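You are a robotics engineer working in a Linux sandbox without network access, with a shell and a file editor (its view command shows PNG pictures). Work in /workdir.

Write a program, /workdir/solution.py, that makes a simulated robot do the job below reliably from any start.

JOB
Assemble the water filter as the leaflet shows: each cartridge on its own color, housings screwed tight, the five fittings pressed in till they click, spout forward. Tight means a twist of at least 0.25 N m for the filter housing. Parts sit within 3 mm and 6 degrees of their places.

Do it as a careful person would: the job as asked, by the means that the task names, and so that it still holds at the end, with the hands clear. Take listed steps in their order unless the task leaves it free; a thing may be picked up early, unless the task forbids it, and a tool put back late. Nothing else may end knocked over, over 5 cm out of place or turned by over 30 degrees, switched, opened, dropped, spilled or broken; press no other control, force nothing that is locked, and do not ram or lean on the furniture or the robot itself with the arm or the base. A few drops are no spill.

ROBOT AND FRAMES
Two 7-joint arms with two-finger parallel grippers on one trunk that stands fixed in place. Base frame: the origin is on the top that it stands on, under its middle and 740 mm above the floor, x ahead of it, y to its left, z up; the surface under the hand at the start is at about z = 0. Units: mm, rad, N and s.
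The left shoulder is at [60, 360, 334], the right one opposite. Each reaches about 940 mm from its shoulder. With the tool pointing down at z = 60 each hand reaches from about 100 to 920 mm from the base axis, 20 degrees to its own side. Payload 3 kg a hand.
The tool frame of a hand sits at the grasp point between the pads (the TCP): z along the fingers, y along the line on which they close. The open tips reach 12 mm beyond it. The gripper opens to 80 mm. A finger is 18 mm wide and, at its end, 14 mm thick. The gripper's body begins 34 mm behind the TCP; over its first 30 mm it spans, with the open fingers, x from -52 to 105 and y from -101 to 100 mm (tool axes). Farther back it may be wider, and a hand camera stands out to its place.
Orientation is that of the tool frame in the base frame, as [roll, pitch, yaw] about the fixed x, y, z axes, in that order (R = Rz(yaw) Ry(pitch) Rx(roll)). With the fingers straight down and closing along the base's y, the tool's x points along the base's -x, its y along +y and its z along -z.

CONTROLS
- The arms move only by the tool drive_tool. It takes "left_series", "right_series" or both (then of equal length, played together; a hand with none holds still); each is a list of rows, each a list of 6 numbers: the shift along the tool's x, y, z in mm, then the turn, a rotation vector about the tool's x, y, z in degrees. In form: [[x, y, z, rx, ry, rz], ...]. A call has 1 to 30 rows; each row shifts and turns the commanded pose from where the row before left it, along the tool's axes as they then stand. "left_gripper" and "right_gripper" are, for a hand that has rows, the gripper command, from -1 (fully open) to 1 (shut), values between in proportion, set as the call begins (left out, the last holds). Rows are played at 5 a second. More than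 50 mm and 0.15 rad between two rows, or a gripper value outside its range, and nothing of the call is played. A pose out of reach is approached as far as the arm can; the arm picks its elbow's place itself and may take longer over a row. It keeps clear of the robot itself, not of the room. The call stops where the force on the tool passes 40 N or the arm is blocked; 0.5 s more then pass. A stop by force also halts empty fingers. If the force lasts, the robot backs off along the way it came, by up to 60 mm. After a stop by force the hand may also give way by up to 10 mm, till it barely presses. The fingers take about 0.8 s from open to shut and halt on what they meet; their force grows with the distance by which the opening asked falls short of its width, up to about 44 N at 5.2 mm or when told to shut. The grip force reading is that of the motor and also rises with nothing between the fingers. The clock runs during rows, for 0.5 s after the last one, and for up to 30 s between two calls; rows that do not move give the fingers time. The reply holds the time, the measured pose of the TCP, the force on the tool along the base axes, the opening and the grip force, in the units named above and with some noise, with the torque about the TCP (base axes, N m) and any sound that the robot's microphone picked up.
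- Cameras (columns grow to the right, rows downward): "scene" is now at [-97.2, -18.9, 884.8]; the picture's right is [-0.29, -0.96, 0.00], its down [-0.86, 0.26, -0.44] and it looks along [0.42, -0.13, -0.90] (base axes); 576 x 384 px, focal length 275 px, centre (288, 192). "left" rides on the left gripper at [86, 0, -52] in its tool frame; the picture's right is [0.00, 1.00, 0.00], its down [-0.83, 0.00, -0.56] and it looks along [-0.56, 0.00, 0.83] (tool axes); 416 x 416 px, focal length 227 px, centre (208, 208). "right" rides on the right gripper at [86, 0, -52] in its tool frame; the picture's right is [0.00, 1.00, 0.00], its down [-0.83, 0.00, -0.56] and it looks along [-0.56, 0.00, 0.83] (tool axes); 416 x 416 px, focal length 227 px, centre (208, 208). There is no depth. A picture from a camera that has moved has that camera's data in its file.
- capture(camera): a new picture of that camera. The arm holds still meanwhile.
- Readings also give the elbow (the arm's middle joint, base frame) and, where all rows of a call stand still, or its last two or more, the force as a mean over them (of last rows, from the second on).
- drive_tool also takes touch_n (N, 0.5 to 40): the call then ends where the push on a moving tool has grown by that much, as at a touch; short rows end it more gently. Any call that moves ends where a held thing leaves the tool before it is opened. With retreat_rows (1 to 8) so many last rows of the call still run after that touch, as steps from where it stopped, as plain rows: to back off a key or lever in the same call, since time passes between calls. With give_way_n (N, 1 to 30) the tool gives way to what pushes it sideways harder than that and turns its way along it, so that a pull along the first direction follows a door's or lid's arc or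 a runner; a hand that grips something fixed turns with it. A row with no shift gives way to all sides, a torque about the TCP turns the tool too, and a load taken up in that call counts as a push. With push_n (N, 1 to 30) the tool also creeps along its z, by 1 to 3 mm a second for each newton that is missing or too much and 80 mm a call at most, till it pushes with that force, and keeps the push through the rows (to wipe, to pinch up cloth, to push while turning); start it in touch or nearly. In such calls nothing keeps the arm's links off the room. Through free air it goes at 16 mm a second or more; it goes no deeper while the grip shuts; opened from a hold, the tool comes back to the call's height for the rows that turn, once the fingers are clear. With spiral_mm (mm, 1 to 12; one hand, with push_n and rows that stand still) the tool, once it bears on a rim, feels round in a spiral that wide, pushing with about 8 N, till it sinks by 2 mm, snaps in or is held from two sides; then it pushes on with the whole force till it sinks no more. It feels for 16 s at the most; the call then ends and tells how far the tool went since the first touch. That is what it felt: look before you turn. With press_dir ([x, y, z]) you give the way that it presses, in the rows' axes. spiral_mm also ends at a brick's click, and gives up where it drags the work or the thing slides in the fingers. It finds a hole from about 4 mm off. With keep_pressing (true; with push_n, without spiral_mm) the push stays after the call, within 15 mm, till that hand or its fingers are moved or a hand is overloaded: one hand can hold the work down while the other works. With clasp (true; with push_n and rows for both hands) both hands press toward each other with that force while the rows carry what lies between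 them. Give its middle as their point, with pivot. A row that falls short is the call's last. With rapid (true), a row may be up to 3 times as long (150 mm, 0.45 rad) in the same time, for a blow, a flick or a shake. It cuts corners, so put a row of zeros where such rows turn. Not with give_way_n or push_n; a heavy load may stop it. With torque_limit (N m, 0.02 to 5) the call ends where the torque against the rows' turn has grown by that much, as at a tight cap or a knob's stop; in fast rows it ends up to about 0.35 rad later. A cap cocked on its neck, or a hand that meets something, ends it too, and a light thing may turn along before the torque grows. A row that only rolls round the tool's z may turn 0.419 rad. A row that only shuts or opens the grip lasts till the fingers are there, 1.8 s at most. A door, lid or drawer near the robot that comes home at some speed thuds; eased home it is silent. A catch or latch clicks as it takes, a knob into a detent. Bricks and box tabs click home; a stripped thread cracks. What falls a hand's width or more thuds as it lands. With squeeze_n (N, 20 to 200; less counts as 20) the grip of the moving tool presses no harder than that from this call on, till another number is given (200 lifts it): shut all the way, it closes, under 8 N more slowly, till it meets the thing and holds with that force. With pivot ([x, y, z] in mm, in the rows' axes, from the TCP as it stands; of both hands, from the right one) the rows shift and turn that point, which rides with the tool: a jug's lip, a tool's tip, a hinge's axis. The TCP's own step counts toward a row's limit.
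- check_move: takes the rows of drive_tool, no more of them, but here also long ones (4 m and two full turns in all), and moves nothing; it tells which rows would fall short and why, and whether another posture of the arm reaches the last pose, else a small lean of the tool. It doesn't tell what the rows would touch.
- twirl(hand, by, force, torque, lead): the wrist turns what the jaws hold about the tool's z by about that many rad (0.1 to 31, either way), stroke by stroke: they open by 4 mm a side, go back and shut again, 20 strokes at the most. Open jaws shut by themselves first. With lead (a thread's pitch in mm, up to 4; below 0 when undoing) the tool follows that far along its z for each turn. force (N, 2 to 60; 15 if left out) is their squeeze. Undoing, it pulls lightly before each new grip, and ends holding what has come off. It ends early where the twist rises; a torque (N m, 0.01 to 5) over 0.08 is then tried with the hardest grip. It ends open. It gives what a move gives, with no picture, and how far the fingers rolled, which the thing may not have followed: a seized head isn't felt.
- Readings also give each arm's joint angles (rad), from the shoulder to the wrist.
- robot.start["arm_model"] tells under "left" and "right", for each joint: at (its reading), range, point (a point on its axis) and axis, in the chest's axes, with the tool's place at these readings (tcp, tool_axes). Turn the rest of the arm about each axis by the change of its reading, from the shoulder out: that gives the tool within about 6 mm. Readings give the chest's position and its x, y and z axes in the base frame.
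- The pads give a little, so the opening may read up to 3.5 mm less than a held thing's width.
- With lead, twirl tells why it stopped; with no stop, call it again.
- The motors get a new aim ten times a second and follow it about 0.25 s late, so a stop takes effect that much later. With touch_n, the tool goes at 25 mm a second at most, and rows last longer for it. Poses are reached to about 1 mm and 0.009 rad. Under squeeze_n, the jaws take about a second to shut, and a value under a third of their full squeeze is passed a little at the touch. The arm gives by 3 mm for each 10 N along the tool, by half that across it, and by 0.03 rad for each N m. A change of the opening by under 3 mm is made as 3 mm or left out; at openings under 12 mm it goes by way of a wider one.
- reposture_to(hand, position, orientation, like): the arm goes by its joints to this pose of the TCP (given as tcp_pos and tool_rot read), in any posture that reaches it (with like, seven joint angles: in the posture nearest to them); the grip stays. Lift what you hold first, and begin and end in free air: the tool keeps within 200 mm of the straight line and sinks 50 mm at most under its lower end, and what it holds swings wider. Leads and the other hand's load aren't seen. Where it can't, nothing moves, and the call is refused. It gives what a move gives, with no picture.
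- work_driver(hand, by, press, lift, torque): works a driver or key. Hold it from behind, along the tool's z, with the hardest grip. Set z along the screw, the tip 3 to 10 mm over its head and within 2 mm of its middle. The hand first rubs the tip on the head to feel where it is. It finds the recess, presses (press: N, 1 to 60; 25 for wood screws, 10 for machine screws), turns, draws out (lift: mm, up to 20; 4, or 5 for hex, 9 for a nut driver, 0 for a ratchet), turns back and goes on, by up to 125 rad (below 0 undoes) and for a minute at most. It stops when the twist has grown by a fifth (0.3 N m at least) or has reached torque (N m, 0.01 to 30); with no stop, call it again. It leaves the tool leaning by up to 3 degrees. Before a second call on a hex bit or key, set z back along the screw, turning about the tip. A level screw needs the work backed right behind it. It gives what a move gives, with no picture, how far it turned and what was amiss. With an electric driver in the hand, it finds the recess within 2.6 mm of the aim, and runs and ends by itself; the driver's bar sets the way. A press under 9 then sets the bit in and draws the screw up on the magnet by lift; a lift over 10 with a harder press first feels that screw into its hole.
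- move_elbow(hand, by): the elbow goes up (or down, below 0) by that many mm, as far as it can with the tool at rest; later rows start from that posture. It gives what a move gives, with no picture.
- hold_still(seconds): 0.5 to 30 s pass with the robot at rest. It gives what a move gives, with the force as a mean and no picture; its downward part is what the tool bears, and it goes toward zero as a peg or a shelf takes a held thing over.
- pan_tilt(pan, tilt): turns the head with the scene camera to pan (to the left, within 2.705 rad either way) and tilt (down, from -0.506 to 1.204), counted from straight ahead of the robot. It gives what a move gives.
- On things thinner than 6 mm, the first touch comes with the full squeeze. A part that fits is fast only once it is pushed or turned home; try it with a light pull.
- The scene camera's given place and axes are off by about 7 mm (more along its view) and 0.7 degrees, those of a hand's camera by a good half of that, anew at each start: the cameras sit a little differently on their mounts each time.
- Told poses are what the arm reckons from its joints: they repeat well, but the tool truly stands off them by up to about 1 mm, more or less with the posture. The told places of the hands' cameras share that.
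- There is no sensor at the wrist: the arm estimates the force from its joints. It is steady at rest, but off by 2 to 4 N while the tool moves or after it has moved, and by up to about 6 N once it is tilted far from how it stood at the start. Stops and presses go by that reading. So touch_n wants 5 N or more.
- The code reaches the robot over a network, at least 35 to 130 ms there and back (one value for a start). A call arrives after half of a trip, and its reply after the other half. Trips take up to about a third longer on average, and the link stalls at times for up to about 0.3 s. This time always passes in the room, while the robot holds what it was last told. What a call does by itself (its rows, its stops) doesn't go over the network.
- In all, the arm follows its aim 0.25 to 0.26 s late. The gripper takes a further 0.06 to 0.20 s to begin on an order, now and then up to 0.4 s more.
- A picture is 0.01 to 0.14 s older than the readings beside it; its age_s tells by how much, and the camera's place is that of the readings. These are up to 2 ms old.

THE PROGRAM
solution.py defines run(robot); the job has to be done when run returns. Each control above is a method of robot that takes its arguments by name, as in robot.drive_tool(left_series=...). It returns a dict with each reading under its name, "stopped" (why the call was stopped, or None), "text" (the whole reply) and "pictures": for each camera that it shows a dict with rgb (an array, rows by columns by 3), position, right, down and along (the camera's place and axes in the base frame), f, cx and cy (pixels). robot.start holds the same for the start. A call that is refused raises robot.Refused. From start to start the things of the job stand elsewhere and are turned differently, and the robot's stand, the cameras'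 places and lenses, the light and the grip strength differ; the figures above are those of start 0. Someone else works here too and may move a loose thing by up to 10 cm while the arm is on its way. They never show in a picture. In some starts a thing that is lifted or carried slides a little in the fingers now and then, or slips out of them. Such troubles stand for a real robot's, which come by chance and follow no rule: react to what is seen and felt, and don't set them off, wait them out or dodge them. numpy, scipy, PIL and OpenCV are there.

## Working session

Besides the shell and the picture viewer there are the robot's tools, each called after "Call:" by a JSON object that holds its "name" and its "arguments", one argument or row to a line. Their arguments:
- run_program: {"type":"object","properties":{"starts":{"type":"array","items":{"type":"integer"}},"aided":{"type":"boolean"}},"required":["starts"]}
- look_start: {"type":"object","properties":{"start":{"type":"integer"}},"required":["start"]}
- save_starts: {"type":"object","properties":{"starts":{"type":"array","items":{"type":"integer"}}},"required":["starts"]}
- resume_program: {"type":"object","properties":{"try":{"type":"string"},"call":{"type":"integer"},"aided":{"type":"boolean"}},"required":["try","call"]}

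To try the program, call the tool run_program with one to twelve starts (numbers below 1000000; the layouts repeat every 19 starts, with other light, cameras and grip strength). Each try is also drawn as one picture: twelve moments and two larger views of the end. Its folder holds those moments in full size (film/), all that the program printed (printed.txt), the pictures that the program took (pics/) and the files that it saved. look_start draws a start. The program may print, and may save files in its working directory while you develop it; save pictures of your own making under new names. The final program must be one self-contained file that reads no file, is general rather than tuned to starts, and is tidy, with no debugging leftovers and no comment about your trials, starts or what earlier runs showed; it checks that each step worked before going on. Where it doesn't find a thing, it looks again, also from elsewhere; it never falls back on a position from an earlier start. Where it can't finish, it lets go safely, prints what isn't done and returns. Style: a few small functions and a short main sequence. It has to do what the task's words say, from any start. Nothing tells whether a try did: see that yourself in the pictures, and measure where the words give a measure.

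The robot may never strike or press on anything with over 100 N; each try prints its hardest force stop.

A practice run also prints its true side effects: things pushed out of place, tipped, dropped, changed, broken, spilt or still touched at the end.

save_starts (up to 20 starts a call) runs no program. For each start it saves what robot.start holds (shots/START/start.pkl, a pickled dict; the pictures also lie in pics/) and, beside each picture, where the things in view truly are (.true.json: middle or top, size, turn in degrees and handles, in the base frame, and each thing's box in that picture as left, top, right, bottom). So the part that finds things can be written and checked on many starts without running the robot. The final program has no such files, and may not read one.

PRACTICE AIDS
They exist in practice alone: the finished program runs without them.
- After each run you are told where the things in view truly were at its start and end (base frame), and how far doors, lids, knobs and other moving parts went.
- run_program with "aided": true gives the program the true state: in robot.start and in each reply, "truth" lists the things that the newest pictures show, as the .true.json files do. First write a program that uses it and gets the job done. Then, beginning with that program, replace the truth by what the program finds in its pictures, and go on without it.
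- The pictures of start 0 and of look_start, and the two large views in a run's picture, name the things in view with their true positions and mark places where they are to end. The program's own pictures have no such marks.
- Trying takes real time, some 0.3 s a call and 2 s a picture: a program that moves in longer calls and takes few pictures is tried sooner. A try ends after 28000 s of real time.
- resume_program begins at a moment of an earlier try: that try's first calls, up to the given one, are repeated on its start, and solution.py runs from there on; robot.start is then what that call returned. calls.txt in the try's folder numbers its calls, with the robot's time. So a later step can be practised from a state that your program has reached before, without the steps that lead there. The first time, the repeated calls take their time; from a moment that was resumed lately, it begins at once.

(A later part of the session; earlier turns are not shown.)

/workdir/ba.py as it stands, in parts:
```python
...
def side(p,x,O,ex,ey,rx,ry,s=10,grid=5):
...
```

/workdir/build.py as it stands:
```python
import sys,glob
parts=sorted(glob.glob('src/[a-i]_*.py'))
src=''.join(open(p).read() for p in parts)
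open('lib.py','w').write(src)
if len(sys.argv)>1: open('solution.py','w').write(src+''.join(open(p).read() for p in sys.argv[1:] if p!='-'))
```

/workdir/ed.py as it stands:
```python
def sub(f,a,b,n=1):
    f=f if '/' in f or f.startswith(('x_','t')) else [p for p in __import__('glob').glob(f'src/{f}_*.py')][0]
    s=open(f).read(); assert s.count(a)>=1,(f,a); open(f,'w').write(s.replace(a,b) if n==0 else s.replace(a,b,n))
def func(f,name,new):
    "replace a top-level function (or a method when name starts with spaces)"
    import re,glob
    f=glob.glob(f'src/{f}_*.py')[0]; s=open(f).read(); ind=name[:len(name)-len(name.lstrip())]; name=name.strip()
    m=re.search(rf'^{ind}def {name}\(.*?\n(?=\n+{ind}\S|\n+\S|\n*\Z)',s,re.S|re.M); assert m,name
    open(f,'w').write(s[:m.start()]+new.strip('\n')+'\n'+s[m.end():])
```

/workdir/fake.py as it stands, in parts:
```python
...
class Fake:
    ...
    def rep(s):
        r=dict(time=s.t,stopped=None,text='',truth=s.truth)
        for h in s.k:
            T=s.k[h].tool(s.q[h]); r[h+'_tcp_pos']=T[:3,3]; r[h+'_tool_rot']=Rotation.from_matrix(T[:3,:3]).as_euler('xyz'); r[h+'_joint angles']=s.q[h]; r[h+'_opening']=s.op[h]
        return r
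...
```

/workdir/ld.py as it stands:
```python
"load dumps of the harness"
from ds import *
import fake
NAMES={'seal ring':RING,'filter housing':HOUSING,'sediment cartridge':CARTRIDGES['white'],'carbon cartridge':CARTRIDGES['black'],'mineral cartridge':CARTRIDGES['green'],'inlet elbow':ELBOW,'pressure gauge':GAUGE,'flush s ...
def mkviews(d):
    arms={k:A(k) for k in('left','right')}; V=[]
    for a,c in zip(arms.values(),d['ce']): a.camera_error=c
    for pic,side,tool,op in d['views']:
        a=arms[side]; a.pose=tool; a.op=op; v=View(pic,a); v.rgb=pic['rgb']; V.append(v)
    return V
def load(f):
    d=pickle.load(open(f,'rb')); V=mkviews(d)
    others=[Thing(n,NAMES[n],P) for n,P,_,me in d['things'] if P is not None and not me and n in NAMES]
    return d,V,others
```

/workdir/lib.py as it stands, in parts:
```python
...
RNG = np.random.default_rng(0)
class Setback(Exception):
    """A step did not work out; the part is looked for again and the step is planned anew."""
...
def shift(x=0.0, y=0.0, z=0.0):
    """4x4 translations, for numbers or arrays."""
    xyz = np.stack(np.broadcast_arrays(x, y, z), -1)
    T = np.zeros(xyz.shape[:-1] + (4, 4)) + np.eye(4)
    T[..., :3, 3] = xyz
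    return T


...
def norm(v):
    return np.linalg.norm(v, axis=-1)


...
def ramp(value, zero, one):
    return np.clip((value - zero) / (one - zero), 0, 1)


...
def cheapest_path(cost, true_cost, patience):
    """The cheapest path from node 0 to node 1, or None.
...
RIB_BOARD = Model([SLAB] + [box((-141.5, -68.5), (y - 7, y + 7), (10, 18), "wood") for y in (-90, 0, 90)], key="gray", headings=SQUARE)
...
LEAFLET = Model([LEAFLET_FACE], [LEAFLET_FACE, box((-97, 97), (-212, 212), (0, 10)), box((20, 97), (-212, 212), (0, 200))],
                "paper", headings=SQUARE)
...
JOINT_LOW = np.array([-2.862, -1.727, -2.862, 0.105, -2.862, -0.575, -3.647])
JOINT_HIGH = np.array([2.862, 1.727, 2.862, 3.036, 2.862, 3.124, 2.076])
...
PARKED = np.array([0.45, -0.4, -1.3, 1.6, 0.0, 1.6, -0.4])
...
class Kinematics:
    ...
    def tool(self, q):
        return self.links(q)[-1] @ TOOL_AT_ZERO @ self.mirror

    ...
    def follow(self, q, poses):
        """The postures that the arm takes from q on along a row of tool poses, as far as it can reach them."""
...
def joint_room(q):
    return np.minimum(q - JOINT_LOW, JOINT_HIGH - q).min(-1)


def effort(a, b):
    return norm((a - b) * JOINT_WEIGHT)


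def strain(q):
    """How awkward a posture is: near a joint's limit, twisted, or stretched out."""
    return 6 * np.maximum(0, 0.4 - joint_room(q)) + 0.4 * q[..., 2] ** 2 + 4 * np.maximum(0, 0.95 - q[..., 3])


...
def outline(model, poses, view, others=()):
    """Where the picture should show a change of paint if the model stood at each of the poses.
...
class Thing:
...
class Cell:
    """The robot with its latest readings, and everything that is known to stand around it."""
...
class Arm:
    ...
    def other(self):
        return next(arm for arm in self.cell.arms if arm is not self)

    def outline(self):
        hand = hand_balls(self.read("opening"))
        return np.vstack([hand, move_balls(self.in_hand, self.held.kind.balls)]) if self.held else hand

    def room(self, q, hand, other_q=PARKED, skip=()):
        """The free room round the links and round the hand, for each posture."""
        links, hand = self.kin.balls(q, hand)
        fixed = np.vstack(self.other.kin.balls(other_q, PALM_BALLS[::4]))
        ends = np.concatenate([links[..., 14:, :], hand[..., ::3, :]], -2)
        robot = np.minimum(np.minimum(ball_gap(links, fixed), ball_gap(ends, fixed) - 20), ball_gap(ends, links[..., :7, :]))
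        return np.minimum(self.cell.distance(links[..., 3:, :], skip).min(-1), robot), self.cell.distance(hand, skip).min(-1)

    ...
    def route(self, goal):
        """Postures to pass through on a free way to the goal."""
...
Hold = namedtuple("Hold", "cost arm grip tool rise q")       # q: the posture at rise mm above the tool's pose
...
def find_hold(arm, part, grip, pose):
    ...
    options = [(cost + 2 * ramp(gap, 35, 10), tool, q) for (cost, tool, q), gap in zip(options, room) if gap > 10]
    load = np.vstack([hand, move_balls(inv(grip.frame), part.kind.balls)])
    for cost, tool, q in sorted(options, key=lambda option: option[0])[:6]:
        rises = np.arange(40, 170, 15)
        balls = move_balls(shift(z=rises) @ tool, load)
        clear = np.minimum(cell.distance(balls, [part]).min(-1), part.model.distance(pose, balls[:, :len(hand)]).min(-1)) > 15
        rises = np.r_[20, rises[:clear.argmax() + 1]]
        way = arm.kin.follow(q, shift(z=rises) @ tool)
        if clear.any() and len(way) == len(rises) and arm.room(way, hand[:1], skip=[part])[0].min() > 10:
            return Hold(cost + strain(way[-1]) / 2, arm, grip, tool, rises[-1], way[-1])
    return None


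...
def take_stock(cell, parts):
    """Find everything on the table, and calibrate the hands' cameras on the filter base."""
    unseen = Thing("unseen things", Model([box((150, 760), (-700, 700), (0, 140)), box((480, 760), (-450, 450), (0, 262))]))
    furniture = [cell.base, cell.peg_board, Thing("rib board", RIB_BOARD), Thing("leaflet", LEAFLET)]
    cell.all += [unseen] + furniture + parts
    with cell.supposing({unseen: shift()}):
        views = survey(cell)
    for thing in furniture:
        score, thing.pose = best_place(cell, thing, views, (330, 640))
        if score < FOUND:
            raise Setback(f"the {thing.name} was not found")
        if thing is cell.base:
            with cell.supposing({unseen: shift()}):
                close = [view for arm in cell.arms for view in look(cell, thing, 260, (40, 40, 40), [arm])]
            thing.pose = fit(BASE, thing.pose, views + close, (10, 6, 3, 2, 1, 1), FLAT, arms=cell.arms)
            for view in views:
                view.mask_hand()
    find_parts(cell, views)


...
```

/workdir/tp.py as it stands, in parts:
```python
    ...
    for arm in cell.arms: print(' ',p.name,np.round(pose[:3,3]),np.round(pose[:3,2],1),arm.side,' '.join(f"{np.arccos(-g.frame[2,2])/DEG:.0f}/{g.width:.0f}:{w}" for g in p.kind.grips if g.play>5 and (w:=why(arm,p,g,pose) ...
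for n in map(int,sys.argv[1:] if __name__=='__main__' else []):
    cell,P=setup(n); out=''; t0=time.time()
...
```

```bash
cat /tmp/bash_jobs.1000/84d9296a7e01/stdout /tmp/bash_jobs.1000/84d9296a7e01/stderr; ls /workdir/v/noway*
```

```text
0 101s  rin:r15[6s] rin:r15[5s] rin:l0(1,3)[6s] car:r15 car:l0 car:l30 hou:r70>0>r0 hou:r110>90>r55>0>l0 hou:r45>0>l0 elb:{spo}r60>90>r90!>90>r45>H>[6s]r60! gau:r10 NOWAY-toB [route 4s] NOWAY-park  sto:r90!(4,1)>82>r45(0,4) kno:r60>H>l10 spo:r60>H>l15
1 71s  rin:l15 rin:l15 rin:r0(1,3)[6s] car:l30 car:r0 car:l30 hou:r75>0>r0 hou:r55>0>r0 hou:r45>0>r0 elb:l90>90>l60>H>r10 gau:r32 sto:r130!>82>r60 kno:r32 spo:l15
2 82s  rin:l15 rin:l15 rin:r15[6s] car:r30 car:r0 car:l30 hou:r75>0>r0 hou:r45>0>r0 hou:r70>0>r0 elb:r90!>90>r60>H>r20 gau:r10 sto:l90!>82>[6s]l45 NOWAY-toB  NOWAY-park  kno:r45 NOWAY-toA  spo:l15
3 71s  rin:r15[6s] rin:l15[6s] rin:l0(1,3) car:l30 car:r0 car:l30 hou:r90>90>r45>0>r0 hou:r70>0>r0 hou:r70>0>r0 elb:l114!>87>l60>H>r20 gau:r32 sto:l60(0,3) kno:l60 spo:l15
4 93s  rin:r0(0,3)[6s] rin:r0(0,3)[6s] rin:l0(2,3)[6s] car:r15 car:r0 car:l60>0>l30 hou:r45>0>r0 hou:l75>0>l0 hou:r45>0>r0 elb:l90>90>r60>H>l20 NOWAY-toB [route 4s] NOWAY-park  gau:r149(4,1)>103> NOWAY-toA  NOWAY-toB r60 sto:r45(3,1) NOWAY-toB [route 4s] NOWAY-park  kno:l32 spo:l0
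5 80s  rin:r0(1,3)[6s] rin:l15(2,3)[6s] rin:l0(1,3) car:l30 car:r0 car:l30 hou:l110>90>l55>0>r0 hou:r75>0>r0 hou:r70>0>r0 elb:l106!>106>l60>H>r20 gau:r60 sto:l90>82>r60 NOWAY-toB  kno:r32 spo:l15
6 113s  rin:r0(0,3)[6s] rin:l15[6s] rin:l0(1,3) car:r30 car:r15 car:l45>0>l30 hou:l90>90>l55>0>r0 hou:l90>90>l45>0>r0 hou:l55>0>r0 elb:l90!>90>l60>H>r20 gau:l82!>90>[11s]l90!>90>[7s]l60 sto:l90>82>l45 NOWAY-toB  NOWAY-park  kno:l60 NOWAY-park  spo:l15
7 123s  rin:r0(1,3)[6s] rin:l15 NOWAY-toA  NOWAY-toB  rin:l0(1,3) car:l30 car:r0 car:l30 hou:l110>90>l55>0>r0 hou:r55>0>r0 hou:l110>90>l70>0>l0 elb:l90>90>l60>H>r10 gau:r60 sto:l180!>180>[34s]l135>104>l45 NOWAY-toB [route 4s] NOWAY-park  kno:r20 spo:l15
8 79s  rin:l15 rin:l15[6s] rin:r0(1,3)[7s] car:l30 car:r0 car:l15 hou:r55>0>r0 hou:r70>0>r0 hou:r70>0>r0 elb:l60>H>r10 gau:r60[5s] sto:l90!>82>l45 NOWAY-toB  NOWAY-park  kno:r20 spo:l15
9 90s  rin:r0(1,3)[6s] rin:l15(2,3)[6s] rin:l0(1,3) ASIDE housing:l90>90> car:l30 car:r0 car:l30 hou:r55>0>r0 hou:r45>0>r0[route 5s] hou:r45>0>r0 elb:l60>H>r20 gau:r32 sto:l90!>82>l45 NOWAY-toB [route 4s] NOWAY-park  kno:r32 spo:l15
10 105s  rin:r0(1,3)[7s] rin:l15 rin:l0(2,3)[6s] car:l30 car:r0 car:l30 hou:r75>0>r0 hou:r45>0>r0 hou:l110>90>l70>0>l0 elb:l110>90>[8s]l60>H>r20 gau:r20 sto:l83!>82>[8s]l45 NOWAY-toB  NOWAY-park  kno:r45 spo:l15
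11 118s  rin:r0(0,3)[7s] rin:r0(0,3)[6s] rin:r15(0,3)[5s] car:r0 car:l0 car:r30 hou:l0 hou:r55>0>l0 hou:r45>0>l0 elb:l110>90>[9s]r60>H>[15s]l10>H>r45! gau:l32[6s] sto:r45(3,2) kno:r20[route 5s] spo:r60 NOWAY-park 
12 94s  rin:r15[6s] rin:l15[6s] rin:l0(1,3) car:l30 car:r90>90>r60>0>r30 car:l15 hou:r90>90>r70>0>r0 hou:l130>90>l70>0>r0 hou:r55>0>r0 elb:l90!>93>l60>H>r20 gau:r45[5s] sto:l90!>104>l45 NOWAY-toB  NOWAY-park  kno:r32 spo:l15
13 103s  rin:r0(0,3)[6s] rin:r0(0,3)[6s] rin:r15[6s] car:l30 car:r0 car:l15 hou:l70>0>r0 hou:l70>0>r0 hou:r45>0>r0 elb:l90>90>r60>H>l20 NOWAY-toB [route 7s] gau:r10 sto:l110!>82>l45 NOWAY-toB [route 7s] NOWAY-park [route 8s] kno:l32 spo:l0
14 116s  rin:r0(0,3)[6s] rin:r0(0,3)[6s] rin:l0(2,3)[5s] NOWAY-toA  NOWAY-toB  car:r0 car:r0 car:l30 hou:l110>90>r55>0>r0 hou:l75>0>r0 hou:r45>0>r0 elb:l65!>90>[6s]l45>H>l20 NOWAY-toB [route 8s] NOWAY-park  gau:l20 NOWAY-toB [route 7s] NOWAY-park  sto:r45 NOWAY-toB  NOWAY-park  kno:l135>104>l45[route 5s] NOWAY-park  spo:l0
15 120s  rin:r0(0,3)[6s] rin:r15[6s] rin:l0(1,3)[6s] car:r0 car:l0 car:l0 hou:r70>0>r0 hou:l110>90>r45>0>l0 hou:r70>0>l0 elb:r111!>91>r45>90>[14s]r60>H>[16s]r10(3,2) gau:l10 sto:{spo}r60>90>[6s]r90!>82>l60 NOWAY-toB [route 7s] NOWAY-park  kno:l20 spo:r60>H>l0
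16 116s  rin:r0(0,3)[6s] rin:l0(1,3)[6s] rin:l0(1,3)[6s] car:l60>0>l30 car:l0 car:l15 hou:r70>0>r0 hou:l110>90>r45>0>l0 hou:r55>0>l0 elb:r90!>90>[6s][route 5s]r60>H>l20 gau:l20 sto:r75>82>l60 NOWAY-toB [route 10s] NOWAY-park  kno:r10(1,3) NOWAY-toB [route 5s] NOWAY-park  spo:r15(1,3) NOWAY-toB [route 6s]
17 116s  rin:r0(0,3)[6s] rin:l0(1,3)[6s] rin:l0(1,3)[6s] car:l0 car:l0 car:r30 hou:r45>0>r0 hou:r70>0>l0 hou:r75>0>l0 elb:r90!>90>r60>H>l20 gau:r75>55> NOWAY-toA l20 sto:r90!(3,1)>82> NOWAY-toA  NOWAY-toB l60 NOWAY-toB [route 10s] NOWAY-park  kno:r135>104>r60(0,5) spo:r15(1,3) NOWAY-toB [route 6s]
18 113s  rin:r15[7s] rin:r0(0,3)[7s] rin:l0(1,3)[5s] car:r15 car:r0 car:l30 hou:r45>0>r0 hou:l75>0>l0 hou:l70>0>l0 elb:l90!>90>r60>H>l20 NOWAY-toB [route 7s] NOWAY-park  gau:l20 NOWAY-toB [route 10s] NOWAY-park  sto:r130!>82>r45 NOWAY-toB [route 10s] NOWAY-park  kno:l32 spo:l0

real	16m53.164s
user	31m19.510s
sys	0m11.124s
/workdir/v/noway0_168.pkl
/workdir/v/noway0_190.pkl
/workdir/v/noway10_175.pkl
/workdir/v/noway10_187.pkl
/workdir/v/noway11_205.pkl
/workdir/v/noway12_189.pkl
/workdir/v/noway12_201.pkl
/workdir/v/noway13_138.pkl
/workdir/v/noway13_184.pkl
/workdir/v/noway13_206.pkl
/workdir/v/noway14_176.pkl
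/workdir/v/noway14_198.pkl
/workdir/v/noway14_217.pkl
/workdir/v/noway14_239.pkl
/workdir/v/noway14_258.pkl
/workdir/v/noway14_270.pkl
/workdir/v/noway14_309.pkl
/workdir/v/noway14_59.pkl
/workdir/v/noway14_70.pkl
/workdir/v/noway15_208.pkl
/workdir/v/noway15_230.pkl
/workdir/v/noway16_194.pkl
/workdir/v/noway16_217.pkl
/workdir/v/noway16_241.pkl
/workdir/v/noway16_263.pkl
/workdir/v/noway16_287.pkl
/workdir/v/noway17_154.pkl
/workdir/v/noway17_186.pkl
/workdir/v/noway17_197.pkl
/workdir/v/noway17_211.pkl
/workdir/v/noway17_234.pkl
/workdir/v/noway17_280.pkl
/workdir/v/noway18_139.pkl
/workdir/v/noway18_161.pkl
/workdir/v/noway18_180.pkl
/workdir/v/noway18_203.pkl
/workdir/v/noway18_231.pkl
/workdir/v/noway18_254.pkl
/workdir/v/noway2_151.pkl
/workdir/v/noway2_163.pkl
/workdir/v/noway2_182.pkl
/workdir/v/noway4_148.pkl
/workdir/v/noway4_170.pkl
/workdir/v/noway4_200.pkl
/workdir/v/noway4_211.pkl
/workdir/v/noway4_238.pkl
/workdir/v/noway4_260.pkl
/workdir/v/noway5_173.pkl
/workdir/v/noway6_204.pkl
/workdir/v/noway6_216.pkl
/workdir/v/noway6_236.pkl
/workdir/v/noway7_208.pkl
/workdir/v/noway7_230.pkl
/workdir/v/noway7_35.pkl
/workdir/v/noway7_46.pkl
/workdir/v/noway8_151.pkl
/workdir/v/noway8_163.pkl
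/workdir/v/noway9_188.pkl
/workdir/v/noway9_210.pkl
```

```bash
cd /workdir; cat > tn.py <<'E'
"why no route"
from ld import *
import sys,time
def cell_of(d):
    cell=Cell(fake.Fake(lib,0)); cell.all=[Thing(n,NAMES.get(n,RIB_BOARD if 'rib' in n else LEAFLET),P) for n,P in d['things'] if n!='unseen things']
    arm=cell.arms[d['side']=='right']; cell.robot.q[arm.side]=d['q']; cell.robot.q[arm.other.side]=d['other']; cell.reply=cell.robot.rep(); arm.outline=lambda:d['hand']
    return cell,arm
if __name__=='__main__':
  for f in sys.argv[1:]:
    d=pickle.load(open(f,'rb')); cell,arm=cell_of(d); t=time.time()
    try: print(f,'ok',len(arm.route(d['goal'])),'%.1fs'%(time.time()-t)); continue
    except Setback: pass
    out=f+' '+arm.side[0]
    for q in (d['q'],d['goal']):
        if effort(q,PARKED)<.1: continue
        way=np.vstack([q,arm.kin.follow(q,shift(z=np.arange(20,250,20))@arm.kin.tool(q))]); a,b=arm.room(way,d['hand'],d['other'])
        out+=f' | {arm.kin.tool(q)[:3,3].astype(int)} L{a[:8].astype(int)} H{b[:8].astype(int)}'
    print(out)
E
OMP_NUM_THREADS=1 python3 tn.py $(ls v/noway* | awk 'NR%3==1') | cut -c1-250
```

```text
v/noway0_168.pkl r | [ 147 -622   61] L[40 40 40 40 40 40 40 40] H[30 40 40 40 40 40 40 40] | [211 -97 110] L[40 40] H[19 25]
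v/noway10_187.pkl l | [254 141 108] L[40] H[20]
v/noway12_201.pkl l | [254 142 108] L[40] H[20]
v/noway13_206.pkl l | [254  41 108] L[40 40 40 40 40] H[20 30 33 40 40]
v/noway14_217.pkl l | [ 166 -240   70] L[29 27 27 29 27 24 22 21] H[33 39 40 40 40 40 40 40] | [260 101 110] L[40 40] H[16 16]
v/noway14_270.pkl r | [253  41 108] L[40] H[20]
v/noway14_70.pkl l | [269 479  85] L[40] H[23] | [307 -35 124] L[40 40 40 40 40 40 40 40] H[17 37 40 40 40 40 40 40]
v/noway16_194.pkl l | [362 167  69] L[40 40 40 40 40] H[38 40 40 40 40] | [ 253 -155  108] L[ 19   9  -2 -12 -19 -23 -23 -20] H[22 33 35 40 40 40 40 40]
v/noway16_263.pkl r | [ 260 -205  106] L[40 40] H[18 26]
v/noway17_186.pkl ok 2 2.0s
v/noway17_234.pkl l | [ 254 -156  108] L[ 21   8  -3 -13 -21 -25 -25 -21] H[22 37 40 40 40 40 40 40]
v/noway18_161.pkl l | [260 166 111] L[40 40] H[17 32]
v/noway18_231.pkl r | [ 549 -349   59] L[40 40 40 40 40 40 40 40] H[36 40 40 40 40 40 40 40] | [254  42 108] L[40] H[20]
v/noway2_163.pkl l | [254 142 108] L[40] H[20]
v/noway4_170.pkl l | [260 165 111] L[40 40] H[17 32]
v/noway4_238.pkl r | [ 175 -455   59] L[40 40 40 40 39 22  7 -4] H[32 32 32 32 32 33 40 40] | [253  42 108] L[40] H[20]
v/noway6_204.pkl l | [442 491  69] L[40 40 40 40 40 40 40 40] H[38 40 40 40 40 40 40 40] | [254 141 108] L[40] H[20]
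v/noway7_208.pkl l | [432 512  69] L[40 40 40 40 40 40 40 40] H[38 40 40 40 40 40 40 40] | [253 142 108] L[40] H[20]
v/noway7_46.pkl ok 2 0.3s
v/noway9_188.pkl ok 3 3.3s
```

```bash
cd /workdir; python3 - <<'E'
from ed import *
func('e','    way_is_free','''
    def way_is_free(self, a, b, hand):
        """Whether the joints can go straight from a to b. The room asked for grows away from the two ends."""
        way = np.linspace(a, b, int(effort(a, b) / 0.04) + 3)
        tcp = self.kin.tool(way)[:, :3, 3]
        room = np.minimum(*self.room(way, hand, self.other.q))
        needed = np.minimum(*(room[end] + np.maximum(norm(tcp - tcp[end]) - 30, 0) / 12 for end in (0, -1)))
        return (room > np.minimum(needed, 26) - 4).all()

    def way_out(self, q, hand):
        """Postures that lead from q up into the open, in growing steps."""
        way = [q]
        for step in (0.02, 0.03, 0.05, 0.07, 0.1, 0.15, 0.2):
            near = np.clip(way[-1] + RNG.normal(0, step, (80, 7)), JOINT_LOW + 0.11, JOINT_HIGH - 0.11)
            room = np.minimum(*self.room(near, hand, self.other.q))
            way.append(near[(room + self.kin.tool(near)[:, 2, 3] / 10 - 3 * strain(near)).argmax()])
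        return way[1:]
''')
func('e','    route','''
    def route(self, goal):
        """Postures to pass through on a free way to the goal."""
        hand = self.outline()
        if self.way_is_free(self.q, goal, hand):
            return [goal]
        for scatter in (0.3, 0.3, 0.6):
            ends = np.array([self.q, goal, PARKED] + self.way_out(self.q, hand) + self.way_out(goal, hand))
            blends = ends[RNG.integers(len(ends), size=(300, 2))].mean(1) + RNG.normal(0, scatter, (300, 7))
            blends = blends[(np.minimum(*self.room(blends, hand, self.other.q)) > 26) & (joint_room(blends) > 0.1)]
            nodes = np.vstack([ends, blends[:50]])
            cost = effort(nodes[:, None], nodes) + 0.6
            path = cheapest_path(cost, lambda a, b: cost[a, b] * self.way_is_free(nodes[a], nodes[b], hand), 400)
            if path:
                return nodes[path[1:]]
        raise Setback("there is no free way for the arm")
''')
E
python3 build.py x_debug.py; OMP_NUM_THREADS=1 python3 tn.py v/noway* | cut -c9-200 | tr '\n' ';'
```

```text
_168.pkl ok 3 4.2s;_190.pkl ok 2 1.2s;0_175.pkl ok 3 3.8s;0_187.pkl ok 3 2.3s;1_205.pkl ok 3 4.4s;2_189.pkl ok 2 2.8s;2_201.pkl ok 2 1.0s;3_138.pkl ok 2 1.5s;3_184.pkl ok 3 5.2s;3_206.pkl ok 3 5.2s;4_176.pkl ok 2 1.4s;4_198.pkl ok 2 1.3s;4_217.pkl ok 2 1.9s;4_239.pkl ok 2 1.5s;4_258.pkl ok 2 1.6s;4_270.pkl ok 2 1.1s;4_309.pkl ok 3 5.8s;4_59.pkl ok 2 1.2s;4_70.pkl ok 3 1.6s;5_208.pkl ok 3 21.0s;5_230.pkl ok 3 2.3s;6_194.pkl l | [362 167  69] L[40 40 40 40 40] H[38 40 40 40 40] | [ 253 -155  108] L[ 19   9  -2 -12 -19 -23 -23 -20] H[22 33 35 40 40 40 40 40];6_217.pkl l | [ 253 -155  108] L[ 19   9  -2 -12 -19 -23 -23 -20] H[22 37 40 40 40 40 40 40];6_241.pkl ok 3 4.6s;6_263.pkl ok 2 2.7s;6_287.pkl ok 2 1.4s;7_154.pkl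 ok 3 17.5s;7_186.pkl ok 2 2.2s;7_197.pkl ok 3 3.1s;7_211.pkl l | [392 141  69] L[40 40 40 40 40 40 40 40] H[38 40 40 40 40 40 40 40] | [ 254 -156  108] L[ 21   8  -3 -13 -21 -25 -25 -21] H[22 33 35 40 40 40 40 40];7_234.pkl l | [ 254 -156  108] L[ 21   8  -3 -13 -21 -25 -25 -21] H[22 37 40 40 40 40 40 40];7_280.pkl ok 3 7.3s;8_139.pkl ok 2 1.5s;8_161.pkl ok 2 1.5s;8_180.pkl ok 2 1.3s;8_203.pkl ok 2 1.3s;8_231.pkl ok 3 6.4s;8_254.pkl ok 2 1.2s;_151.pkl ok 3 3.5s;_163.pkl ok 2 1.1s;_182.pkl ok 2 1.7s;_148.pkl ok 2 1.3s;_170.pkl ok 2 1.6s;_200.pkl ok 2 4.7s;_211.pkl ok 3 12.2s;_238.pkl ok 3 6.8s;_260.pkl ok 2 1.0s;_173.pkl ok 3 3.9s;_204.pkl ok 3 3.2s;_216.pkl ok 2 1.1s;_236.pkl ok 2 6.4s;_208.pkl ok 2 2.1s;_230.pkl ok 2 1.2s;_35.pkl ok 2 2.1s;_46.pkl ok 3 1.4s;_151.pkl ok 2 2.0s;_163.pkl ok 2 1.2s;_188.pkl ok 3 4.2s;_210.pkl ok 2 1.2s;
```

```bash
cd /workdir; python3 - <<'E'
from ed import *
sub('f','''        if clear.any() and len(way) == len(rises) and arm.room(way, hand[:1], skip=[part])[0].min() > 10:
            return Hold(cost + strain(way[-1]) / 2, arm, grip, tool, rises[-1], way[-1])
''','''        if clear.any() and len(way) == len(rises) and (gap := arm.room(way, hand[:1], skip=[part])[0].min()) > 10:
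            return Hold(cost + strain(way[-1]) / 2 + 6 * ramp(gap, 28, 12), arm, grip, tool, rises[-1], way[-1])
''')
E
python3 build.py x_debug.py
```

```text
(no output)
```

Call:
{"name": "run_program", "arguments": {
  "starts": [1,4,8,11,13,17],
  "aided": true
}}

```text
start 1: the program ran to its end; ended at 1728 s after 779 calls; force stops 0; side effects: none; picture: runs/012_start1/film.png
truly, at the start (base frame, mm): sediment cartridge middle [475.0, 475.0, 49.0], turned 33.0 degrees; carbon cartridge middle [490.0, 173.0, 39.0], turned 129.0 degrees; seal ring middle [251.0, 405.0, 21.0], turned -86.0 degrees; mineral cartridge middle [344.0, 480.0, 49.0], turned 50.0 degrees; filter housing middle [415.0, 35.0, 29.0], turned 164.0 degrees; filter housing middle [518.0, -129.0, 37.0], turned -88.0 degrees; filter housing middle [442.0, -314.0, 33.0], turned -80.0 degrees; inlet elbow middle [220.0, -291.0, 19.0], turned 166.0 degrees; pressure gauge middle [177.0, -41.0, 18.0], turned -128.0 degrees; flush stopper middle [334.0, -324.0, 9.0], turned -133.0 degrees; tap knob middle [404.0, -94.0, 26.0], turned 40.0 degrees; filter spout middle [294.0, -240.0, 74.0], turned -90.0 degrees; water filter leaflet middle [639.0, 161.0, 133.0], turned -89.0 degrees; gray rib board middle [349.0, 502.0, 9.0], turned -86.0 degrees; gray peg board middle [355.0, -155.0, 13.0], turned -90.0 degrees; red t-shirt middle [852.0, -188.0, 22.0], its own corners (two of the hem, then the upper outer ends) [[801.0, -195.0, 5.0], [820.0, -186.0, 2.0], [890.0, -245.0, 1.0], [768.0, -110.0, 1.0]], the middle of its top edge [900.0, -144.0, 2.0], 23% lying open
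truly, at the end (base frame, mm): sediment cartridge middle [334.0, 237.0, 78.0], turned 44.0 degrees; carbon cartridge middle [334.0, 151.0, 78.0], turned -84.0 degrees; seal ring middle [334.0, 236.0, 41.0], turned -97.0 degrees; mineral cartridge middle [334.0, 64.0, 78.0], turned 32.0 degrees; filter housing middle [334.0, 151.0, 96.0], turned -3.0 degrees; filter housing middle [334.0, 237.0, 96.0], turned 118.0 degrees; filter housing middle [334.0, 65.0, 97.0], turned -22.0 degrees; inlet elbow middle [220.0, -291.0, 19.0], turned 166.0 degrees; pressure gauge middle [260.0, 203.0, 59.0], turned 41.0 degrees; flush stopper middle [260.0, 147.0, 57.0], turned 87.0 degrees; tap knob middle [260.0, 95.0, 57.0], turned -76.0 degrees; filter spout middle [294.0, -240.0, 74.0], turned -90.0 degrees
END t1728 real 1949 cpu 293 setbacks 8 Not done: inlet elbow, filter spout

start 4: the program ran to its end; ended at 544 s after 263 calls; force stops 0; side effects: none; picture: runs/012_start4/film.png
truly, at the start (base frame, mm): seal ring middle [248.0, 437.0, 21.0], turned -91.0 degrees; sediment cartridge middle [490.0, 319.0, 49.0], turned 23.0 degrees; seal ring middle [247.0, 347.0, 21.0], turned -91.0 degrees; carbon cartridge middle [427.0, 152.0, 39.0], turned -134.0 degrees; seal ring middle [246.0, 257.0, 21.0], turned -91.0 degrees; mineral cartridge middle [367.0, 546.0, 18.0], turned -2.0 degrees; filter housing middle [444.0, -3.0, 29.0], turned -9.0 degrees; filter housing middle [415.0, -233.0, 39.0], turned 0.0 degrees; filter housing middle [483.0, -389.0, 38.0], turned -54.0 degrees; inlet elbow middle [152.0, -212.0, 9.0], turned -4.0 degrees; pressure gauge middle [158.0, -167.0, 18.0], turned -127.0 degrees; tap knob middle [371.0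, -310.0, 26.0], turned 133.0 degrees; filter spout middle [294.0, -340.0, 74.0], turned -90.0 degrees; water filter leaflet middle [638.0, 44.0, 133.0], turned -90.0 degrees; gray peg board middle [355.0, -255.0, 13.0], turned -90.0 degrees; gray rib board middle [352.0, 346.0, 9.0], turned -91.0 degrees
truly, at the end (base frame, mm): seal ring middle [334.0, -37.0, 42.0], turned -97.0 degrees; sediment cartridge middle [490.0, 319.0, 49.0], turned 23.0 degrees; seal ring middle [378.0, 503.0, 30.0], turned -171.0 degrees; carbon cartridge middle [427.0, 152.0, 39.0], turned -134.0 degrees; seal ring middle [335.0, 136.0, 42.0], turned 166.0 degrees; mineral cartridge middle [367.0, 546.0, 18.0], turned -2.0 degrees; filter housing middle [444.0, -3.0, 29.0], turned -9.0 degrees; filter housing middle [415.0, -233.0, 39.0], turned 0.0 degrees; filter housing middle [483.0, -389.0, 38.0], turned -54.0 degrees; inlet elbow middle [152.0, -212.0, 9.0], turned -4.0 degrees; pressure gauge middle [158.0, -167.0, 18.0], turned -127.0 degrees; tap knob middle [371.0, -310.0, 26.0], turned 133.0 degrees; filter spout middle [294.0, -340.0, 74.0], turned -90.0 degrees
END t544 real 640 cpu 186 setbacks 7 Not done: seal ring, sediment cartridge, carbon cartridge, mineral cartridge, filter housing, filter housing, filter housing, inlet elbow, pressure gauge, flush stopper, tap knob, filter spout

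start 8: the program ran to its end; ended at 1686 s after 3965 calls; force stops 0; side effects: none; picture: runs/012_start8/film.png
truly, at the start (base frame, mm): seal ring middle [203.0, 536.0, 21.0], turned -84.0 degrees; sediment cartridge middle [404.0, 490.0, 49.0], turned -102.0 degrees; seal ring middle [212.0, 446.0, 21.0], turned -84.0 degrees; carbon cartridge middle [411.0, 150.0, 39.0], turned 96.0 degrees; seal ring middle [222.0, 357.0, 21.0], turned -84.0 degrees; mineral cartridge middle [426.0, 556.0, 49.0], turned -22.0 degrees; filter housing middle [490.0, 109.0, 29.0], turned 119.0 degrees; filter housing middle [425.0, -159.0, 39.0], turned 32.0 degrees; filter housing middle [471.0, -271.0, 39.0], turned -75.0 degrees; inlet elbow middle [135.0, -92.0, 9.0], turned 15.0 degrees; pressure gauge middle [197.0, -166.0, 28.0], turned 165.0 degrees; flush stopper middle [178.0, 18.0, 10.0], turned -155.0 degrees; tap knob middle [352.0, -130.0, 26.0], turned -147.0 degrees; filter spout middle [297.0, -236.0, 74.0], turned -91.0 degrees; water filter leaflet middle [645.0, 150.0, 133.0], turned -90.0 degrees; gray rib board middle [317.0, 458.0, 9.0], turned -84.0 degrees
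truly, at the end (base frame, mm): sediment cartridge middle [404.0, 490.0, 49.0], turned -102.0 degrees; seal ring middle [212.0, 446.0, 21.0], turned -84.0 degrees; carbon cartridge middle [411.0, 150.0, 39.0], turned 96.0 degrees; seal ring middle [222.0, 357.0, 21.0], turned -84.0 degrees; filter housing middle [490.0, 109.0, 29.0], turned 119.0 degrees; filter housing middle [425.0, -159.0, 39.0], turned 32.0 degrees; filter housing middle [471.0, -271.0, 39.0], turned -75.0 degrees; inlet elbow middle [135.0, -92.0, 9.0], turned 15.0 degrees; pressure gauge middle [197.0, -166.0, 28.0], turned 165.0 degrees; flush stopper middle [178.0, 18.0, 10.0], turned -155.0 degrees; tap knob middle [352.0, -130.0, 26.0], turned -147.0 degrees; filter spout middle [297.0, -236.0, 74.0], turned -91.0 degrees; gray rib board middle [317.0, 458.0, 9.0], turned -84.0 degrees; filter base middle [305.0, 150.0, 32.0], turned -90.0 degrees
CRASH
END t1686 real 1328 cpu 50 setbacks 1 RecursionError: maximum recursion depth exceeded

start 11: the program ran to its end; ended at 2521 s after 1146 calls; force stops 0; side effects: none; picture: runs/012_start11/film.png
truly, at the start (base frame, mm): seal ring middle [255.0, 354.0, 21.0], turned -91.0 degrees; sediment cartridge middle [397.0, 236.0, 49.0], turned 87.0 degrees; seal ring middle [253.0, 264.0, 21.0], turned -91.0 degrees; carbon cartridge middle [432.0, -109.0, 39.0], turned -2.0 degrees; seal ring middle [251.0, 174.0, 21.0], turned -91.0 degrees; mineral cartridge middle [324.0, 390.0, 49.0], turned -147.0 degrees; filter housing middle [377.0, -245.0, 63.0], turned -164.0 degrees; filter housing middle [399.0, -328.0, 39.0], turned 171.0 degrees; filter housing middle [432.0, -417.0, 39.0], turned 120.0 degrees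; inlet elbow middle [152.0, -215.0, 9.0], turned -66.0 degrees; pressure gauge middle [225.0, -244.0, 28.0], turned 149.0 degrees; tap knob middle [516.0, -413.0, 26.0], turned 126.0 degrees; filter spout middle [299.0, -422.0, 74.0], turned -90.0 degrees; water filter leaflet middle [645.0, -50.0, 133.0], turned -90.0 degrees; gray peg board middle [360.0, -338.0, 13.0], turned -90.0 degrees; red t-shirt middle [852.0, -388.0, 22.0], its own corners (two of the hem, then the upper outer ends) [[801.0, -395.0, 5.0], [820.0, -386.0, 2.0], [890.0, -445.0, 1.0], [768.0, -310.0, 1.0]], the middle of its top edge [900.0, -344.0, 2.0], 23% lying open
truly, at the end (base frame, mm): sediment cartridge middle [339.0, 34.0, 78.0], turned -123.0 degrees; carbon cartridge middle [354.0, -51.0, 78.0], turned -102.0 degrees; mineral cartridge middle [370.0, -135.0, 78.0], turned -15.0 degrees; filter housing middle [369.0, -135.0, 96.0], turned -19.0 degrees; filter housing middle [339.0, 34.0, 96.0], turned -130.0 degrees; filter housing middle [354.0, -51.0, 96.0], turned 172.0 degrees; inlet elbow middle [261.0, 50.0, 62.0], turned -80.0 degrees; pressure gauge middle [272.0, -13.0, 59.0], turned 32.0 degrees; flush stopper middle [282.0, -68.0, 57.0], turned 166.0 degrees; tap knob middle [291.0, -119.0, 57.0], turned -31.0 degrees; filter spout middle [246.0, -173.0, 15.0], turned -24.0 degrees
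END t2521 real 2723 cpu 422 setbacks 11 Not done: filter spout

start 13: the program ran to its end; ended at 1889 s after 849 calls; force stops 0; side effects: none; picture: runs/012_start13/film.png
truly, at the start (base frame, mm): seal ring middle [252.0, 433.0, 21.0], turned -87.0 degrees; sediment cartridge middle [439.0, 464.0, 49.0], turned 144.0 degrees; seal ring middle [256.0, 343.0, 21.0], turned -87.0 degrees; carbon cartridge middle [333.0, 259.0, 49.0], turned 142.0 degrees; seal ring middle [260.0, 253.0, 21.0], turned -87.0 degrees; mineral cartridge middle [464.0, 369.0, 49.0], turned -173.0 degrees; filter housing middle [453.0, 0.0, 29.0], turned -44.0 degrees; filter housing middle [479.0, -214.0, 39.0], turned 155.0 degrees; filter housing middle [493.0, -346.0, 39.0], turned 124.0 degrees; inlet elbow middle [205.0, -302.0, 19.0], turned -91.0 degrees; pressure gauge middle [232.0, -402.0, 18.0], turned -153.0 degrees; flush stopper middle [150.0, -247.0, 9.0], turned 157.0 degrees; tap knob middle [366.0, -248.0, 26.0], turned -150.0 degrees; filter spout middle [294.0, -340.0, 74.0], turned -90.0 degrees; water filter leaflet middle [645.0, 50.0, 133.0], turned -90.0 degrees; gray peg board middle [355.0, -255.0, 13.0], turned -90.0 degrees
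truly, at the end (base frame, mm): seal ring middle [330.0, -38.0, 41.0], turned 58.0 degrees; sediment cartridge middle [332.0, 134.0, 78.0], turned 90.0 degrees; seal ring middle [331.0, 49.0, 41.0], turned -75.0 degrees; carbon cartridge middle [331.0, 49.0, 78.0], turned 164.0 degrees; seal ring middle [331.0, 134.0, 41.0], turned 73.0 degrees; mineral cartridge middle [331.0, -38.0, 78.0], turned 111.0 degrees; filter housing middle [331.0, -37.0, 96.0], turned 51.0 degrees; filter housing middle [332.0, 135.0, 96.0], turned 1.0 degrees; filter housing middle [331.0, 49.0, 96.0], turned -72.0 degrees; inlet elbow middle [258.0, 165.0, 62.0], turned -91.0 degrees; pressure gauge middle [258.0, 101.0, 59.0], turned 120.0 degrees; flush stopper middle [257.0, 45.0, 57.0], turned -179.0 degrees; tap knob middle [257.0, -7.0, 57.0], turned 51.0 degrees; filter spout middle [233.0, -58.0, 102.0], turned -91.0 degrees
END t1888 real 2160 cpu 294 setbacks 6 The water filter is assembled.

start 17: the program ran to its end; ended at 1486 s after 601 calls; force stops 6, the hardest at 85 N; side effects: wf base was pushed out of place; picture: runs/012_start17/film.png
truly, at the start (base frame, mm): seal ring middle [256.0, 236.0, 21.0], turned -91.0 degrees; sediment cartridge middle [457.0, 148.0, 49.0], turned -2.0 degrees; seal ring middle [254.0, 146.0, 21.0], turned -91.0 degrees; carbon cartridge middle [394.0, 49.0, 49.0], turned -111.0 degrees; seal ring middle [252.0, 56.0, 21.0], turned -91.0 degrees; mineral cartridge middle [321.0, 275.0, 49.0], turned 90.0 degrees; filter housing middle [473.0, -136.0, 29.0], turned 68.0 degrees; filter housing middle [418.0, -461.0, 39.0], turned 154.0 degrees; filter housing middle [434.0, -599.0, 37.0], turned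 -122.0 degrees; flush stopper middle [295.0, -402.0, 19.0], turned -30.0 degrees; tap knob middle [372.0, -660.0, 16.0], turned 110.0 degrees; filter spout middle [294.0, -540.0, 74.0], turned -90.0 degrees; water filter leaflet middle [645.0, -150.0, 133.0], turned -90.0 degrees; gray peg board middle [355.0, -455.0, 13.0], turned -90.0 degrees; filter base middle [305.0, -150.0, 32.0], turned -90.0 degrees
truly, at the end (base frame, mm): sediment cartridge middle [372.0, -183.0, 81.0], turned 79.0 degrees; carbon cartridge middle [356.0, -268.0, 92.0], turned 90.0 degrees; mineral cartridge middle [341.0, -352.0, 102.0], turned -74.0 degrees; filter housing middle [341.0, -350.0, 122.0], turned 45.0 degrees; filter housing middle [372.0, -182.0, 100.0], turned 156.0 degrees; filter housing middle [357.0, -266.0, 110.0], turned 120.0 degrees; flush stopper middle [262.0, -414.0, 19.0], turned -165.0 degrees; tap knob middle [372.0, -660.0, 16.0], turned 110.0 degrees; filter spout middle [288.0, -544.0, 74.0], turned -89.0 degrees
END t1486 real 1917 cpu 303 setbacks 13 Not done: filter housing, inlet elbow, pressure gauge, flush stopper, tap knob, filter spout
```

```bash
cd /workdir; grep -v ' survey ' runs/012_start17/out.txt | cut -c1-170 | awk '/MOVE filter housing/{f=1} f' | head -130
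```

```text
#200 t423 MOVE filter housing: right tilt 70 w56/10 cost 0.6,0.6,0.0 rise 40,55 -> None [420. 159.  10.] lean 0
 #203 refit filter housing 0.17>0.35 by [2.8 0.6 0. ] 0.0deg; at [ 421. -460.   38.] lean 90 err [ 3.1  0.7 -0.6] tilt 90
 #211 held filter housing 0.15>0.34 by [-0.4 -0.1 -1.7] 0.2deg; at [419. 159. 116.] lean 0 err [ 0.9 -0.1 -1.8] tilt 1
  #214 t447 drive r [416.3 158.6  79.9] F [2. 1. 4.] op 55.3 stopped in row 9: touch
  #214 lowered 5.2 [0.7 0.4]
 #221 see filter housing 0.61 at [421. 159.  62.] lean 0 err [ 1.5 -0.9 -0.5] tilt 0 
#221 t459 MOVE filter housing: left tilt 0 w35/10 cost 0.0,0.4,0.0 rise 40,100 -> filter base [336. -65.  50.] lean 0
 #227 refit filter housing 0.24>0.54 by [-3.4  1.2  0. ] 0.0deg; at [418. 160.  62.] lean 0 err [-1.9  0.4 -0.5] tilt 0
 #235 held filter housing 0.32>0.42 by [-0.1 -0.6  0.7] 1.2deg; at [336. -65. 203.] lean 1 err [-1.5  0.2  0.3] tilt 1
 #235 refit filter base 0.18>0.32 by [-1.5  0.9  0. ] 0.4deg; at [ 304. -150.   32.] lean 0 hd 1 err [-0.8  0.3 -0.5] tilt 0 yaw 0
  #238 t491 drive l [334.3 -63.1 153.1] F [ 2.  1. -2.] op 35.0 stopped in row 9: touch
  #238 lowered 3.0 [1.  0.9]
  #239 t508 drive10 l [335.2 -62.7 153. ] F [-8.  7. 10.] op 35.0 the left went: [0.6, 0.3, 0.0]
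  #240 t569 twirl l [335.  -63.1 146.8] F [-0. -1. -0.] op 54.3 fingers rolled: 12.479 strokes: 7 stopped: the twist at the wrist rose to the torque asked for
 #246 see filter housing 0.77 at [334. -63.  95.] lean 0 err [-1.4  0.2 -1.7] tilt 0 
 #253 see filter housing 0.46 at [ 435. -600.   38.] lean 107 err [ 0.8 -1.   0.8] tilt 109 
#253 t590 MOVE filter housing: right tilt -55 w56/10 cost 0.5,0.0,0.0 rise 55,40 -> None [420. 159.  10.] lean 0
 #257 refit filter housing 0.33>0.34 by [ 0.2 -2.3  0. ] 0.0deg; at [ 435. -602.   38.] lean 107 err [ 1.  -3.3  0.8] tilt 109
 #265 held filter housing 0.10>0.23 by [ 0.  -0.2 -2.3] 1.9deg; at [420. 159. 100.] lean 2 err [ 0.9 -0.7  0.2] tilt 2
  #268 t619 drive r [419.7 158.8  92.5] F [1. 1. 1.] op 55.7 stopped in row 7: touch
  #268 lowered 8.0 [-0.3  0.6]
 #274 see filter housing 0.57 at [420. 160.  62.] lean 0 err [ 1.5 -1.  -0.5] tilt 0 
#274 t626 MOVE filter housing: left tilt 0 w35/10 cost 0.0,0.5,0.0 rise 40,100 -> filter base [ 336. -151.   50.] lean 0
 #280 refit filter housing 0.31>0.53 by [-2.8 -0.5  0. ] 0.0deg; at [418. 160.  62.] lean 0 err [-1.3 -1.4 -0.5] tilt 0
 #288 held filter housing 0.46>0.46 by [-0.5 -0.5 -0.2] 0.4deg; at [ 335. -151.  203.] lean 0 err [-0.1  0.4 -0.2] tilt 0
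 #288 refit filter base 0.18>0.34 by [-2.   1.6  0. ] 0.0deg; at [ 304. -149.   32.] lean 0 hd 0 err [-1.3 -0.1 -0.5] tilt 0 yaw 0
  #291 t660 drive l [ 336.  -148.5  152.6] F [ 3. -0. -1.] op 35.1 stopped in row 8: touch
  #291 lowered 2.1 [2.1 0.3]
  #292 t664 drive10 l [ 336.1 -148.6  152.7] F [-2.  1.  1.] op 35.1 the left went: [0.1, 0.0, 0.0] stopped in row 8: sank/held
  #293 t728 twirl l [ 335.3 -149.4  146.3] F [-1. -1.  1.] op 54.5 fingers rolled: 12.601 strokes: 7 stopped: the twist at the wrist rose to the torque asked for
 #299 see filter housing 0.74 at [ 335. -148.   96.] lean 0 err [ 0.3  0.8 -0.4] tilt 0 
 #303 see filter housing 0.49 at [ 473. -136.   28.] lean 90 err [-0.5  0.3 -0.5] tilt 90 
#303 t740 MOVE filter housing: left tilt 70 w56/10 cost 0.6,0.9,0.0 rise 100,55 -> None [420. 159.  10.] lean 0
 #306 refit filter housing 0.40>0.60 by [-1.2 -1.7  0. ] 0.0deg; at [ 471. -137.   28.] lean 90 err [-1.7 -1.4 -0.5] tilt 90
 #314 held filter housing 0.48>0.55 by [-0.1  0.2  1.1] 0.0deg; at [420. 160. 119.] lean 0 err [-0.3 -0.1 -1. ] tilt 0
  #317 t767 drive l [422.8 154.4  78.1] F [ 1. -0.  2.] op 55.3 stopped in row 9: touch
  #317 lowered 5.4 [-0.2  0.2]
 #324 see filter housing 0.52 at [419. 161.  62.] lean 0 err [-0.6  0.7 -0.5] tilt 0 
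#324 t778 MOVE filter housing: left tilt 0 w35/10 cost 0.0,0.5,0.0 rise 40,100 -> filter base [ 336. -237.   50.] lean 0
 #327 refit filter housing 0.39>0.46 by [ 1.2 -0.   0. ] 0.0deg; at [421. 161.  62.] lean 0 err [ 0.7  0.7 -0.5] tilt 0
 #335 held filter housing 0.36>0.39 by [0.  0.  0.6] 0.8deg; at [ 336. -236.  204.] lean 1 err [0.7 1.  0.6] tilt 0
 #335 refit filter base 0.05>0.17 by [-5.7  1.3  0. ] 0.4deg; at [ 300. -149.   32.] lean 0 hd -0 err [ 3.1 -2.3 -0.5] tilt 0 yaw 4
  #337 t799 drive l [ 329.6 -236.   219.7] F [-0.  1.  0.] op 34.3 stopped in row 2: touch
  #337 lowered 69.3 [-0.2 -0.6]
  #338 t810 drive10 l [ 326.9 -232.9  156.3] F [0. 0. 2.] op 34.3 the left went: [-2.7, 3.4, -63.3] stopped in row 8: sank/held
  #339 t864 twirl l [ 331.4 -230.5  151.8] F [-2. -0.  1.] op 53.4 fingers rolled: 13.998 strokes: 6
  #340 t887 twirl l [ 331.4 -231.3  151.3] F [-1.  0.  0.] op 52.6 fingers rolled: 0.925 strokes: 3 stopped: the twist at the wrist rose to the torque asked for
 #346 see filter housing 0.79 at [ 331. -232.   96.] lean 0 err [-1.3 -0.5 -0.3] tilt 0 
#346 t896 MOVE filter housing: left tilt 0 w35/10 cost 0.0,0.0,0.0 rise 115,100 -> filter base [ 336. -237.   50.] lean 0
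 #349 refit filter housing 0.53>0.58 by [-0.2  1.   0. ] 0.0deg; at [ 331. -231.   96.] lean 0 err [-1.5  0.5 -0.3] tilt 0
  #354 t915 drive l [ 330.4 -231.8  265.7] F [-0. -0.  1.] op 0.0 heard: thud stopped in row 8: the held thing left the tool
  #354 SETBACK it slipped out of the fingers
filter housing: it slipped out of the fingers
  #374 t967 repos l [ 367.5 -284.5  185. ] F [ 2. -2.  5.] op 42.4 stopped: the force on the tool passed its limit at 71 N (the readings are from after the stop)
  #374 SETBACK the arm was stopped on its way
  #378 t977 repos r [ 376.4 -362.5  178.7] F [10. -1. -0.] op 61.0 stopped: the force on the tool passed its limit at 52 N (the readings are from after the stop)
  #378 SETBACK the arm was stopped on its way
  #382 t986 repos l [ 370.7 -274.8  181.2] F [0. 5. 7.] op 36.9 stopped: the force on the tool passed its limit at 66 N (the readings are from after the stop)
  #382 SETBACK the arm was stopped on its way
  #383 t988 repos l [ 342.8 -298.8  182.1] F [-0. -2.  3.] op 35.3 stopped: the force on the tool passed its limit at 47 N (the readings are from after the stop)
  #383 SETBACK the arm was stopped on its way
  #383 SETBACK there is no free place to look from
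filter housing: there is no free place to look from
 #403 see filter housing 0.11 at [ 405. -329.   38.] lean 90 err [ 61.2  -9.7 -78.6] tilt 6 
 #407 see filter housing 0.32 at [ 339. -237.   92.] lean 0 err [ -7.2   2.  -16.7] tilt 6 (170, 170)
 #411 see filter housing 0.10 at [ 336. -238.   98.] lean 0 err [-10.    1.3 -11.1] tilt 6 
 #431 see filter housing 0.15 at [ 365. -372.   62.] lean 180 err [ 22.5 -47.  -55.5] tilt 6 
  #431 SETBACK it was not found
filter housing: it was not found
 #451 see filter housing 0.14 at [ 328. -358.   54.] lean 90 err [-14.6 -41.  -63. ] tilt 6 
 #455 see filter housing 0.33 at [ 335. -333.   79.] lean 1 err [ -7.8 -11.6 -38.5] tilt 6 (170, 170)
 #459 see filter housing 0.14 at [ 317. -362.   78.] lean 0 err [-25.7 -40.9 -39. ] tilt 6 
 #479 see filter housing 0.14 at [ 371. -368.   62.] lean 180 err [ 28.2 -47.  -54.5] tilt 6 
  #479 SETBACK it was not found
filter housing: it was not found
  #498 t1252 repos l [ 330.5 -284.5  178.3] F [ 1.  1. -0.] op 28.4 stopped: the force on the tool passed its limit at 85 N (the readings are from after the stop)
  #498 SETBACK the arm was stopped on its way
  #502 t1260 repos r [ 375.8 -362.3  177.4] F [15. -9.  5.] op 60.0 stopped: the force on the tool passed its limit at 53 N (the readings are from after the stop)
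  #502 SETBACK the arm was stopped on its way
 #507 see filter housing 0.09 at [ 341. -276.   68.] lean 90 err [ -8.2 -37.8 -40.4] tilt 6 
 #511 see filter housing 0.25 at [ 328. -325.   78.] lean 6 err [-13.5  -1.8 -39.8] tilt 6 (170, 170)
 #515 see filter housing 0.15 at [ 293. -320.   62.] lean 0 err [-47.2   6.4 -55.5] tilt 6 
 #535 see filter housing 0.13 at [ 364. -372.   65.] lean 166 err [ 23.9 -46.3 -52.8] tilt 6 
  #535 SETBACK it was not found
filter housing: it was not found
 #555 see filter housing 0.11 at [ 339. -235.   98.] lean 0 err [-22.3  -8.3 -10.2] tilt 6 
 #559 see filter housing 0.27 at [ 374. -335.   62.] lean 0 err [ 13.  -22.2 -54.5] tilt 6 (170, 170)
 #563 see filter housing 0.13 at [ 384. -373.   65.] lean 167 err [ 37.  -29.7 -55.8] tilt 6 
 #583 see filter housing 0.11 at [ 328. -356.   38.] lean 90 err [-11.2  -5.9 -83.6] tilt 6 
  #583 SETBACK it was not found
filter housing: it was not found
  #597 SETBACK a step of the leaflet could not be finished
Stopped: a step of the leaflet could not be finished
Not done: filter housing, inlet elbow, pressure gauge, flush stopper, tap knob, filter spout
END t1486 real 1917 cpu 303
```

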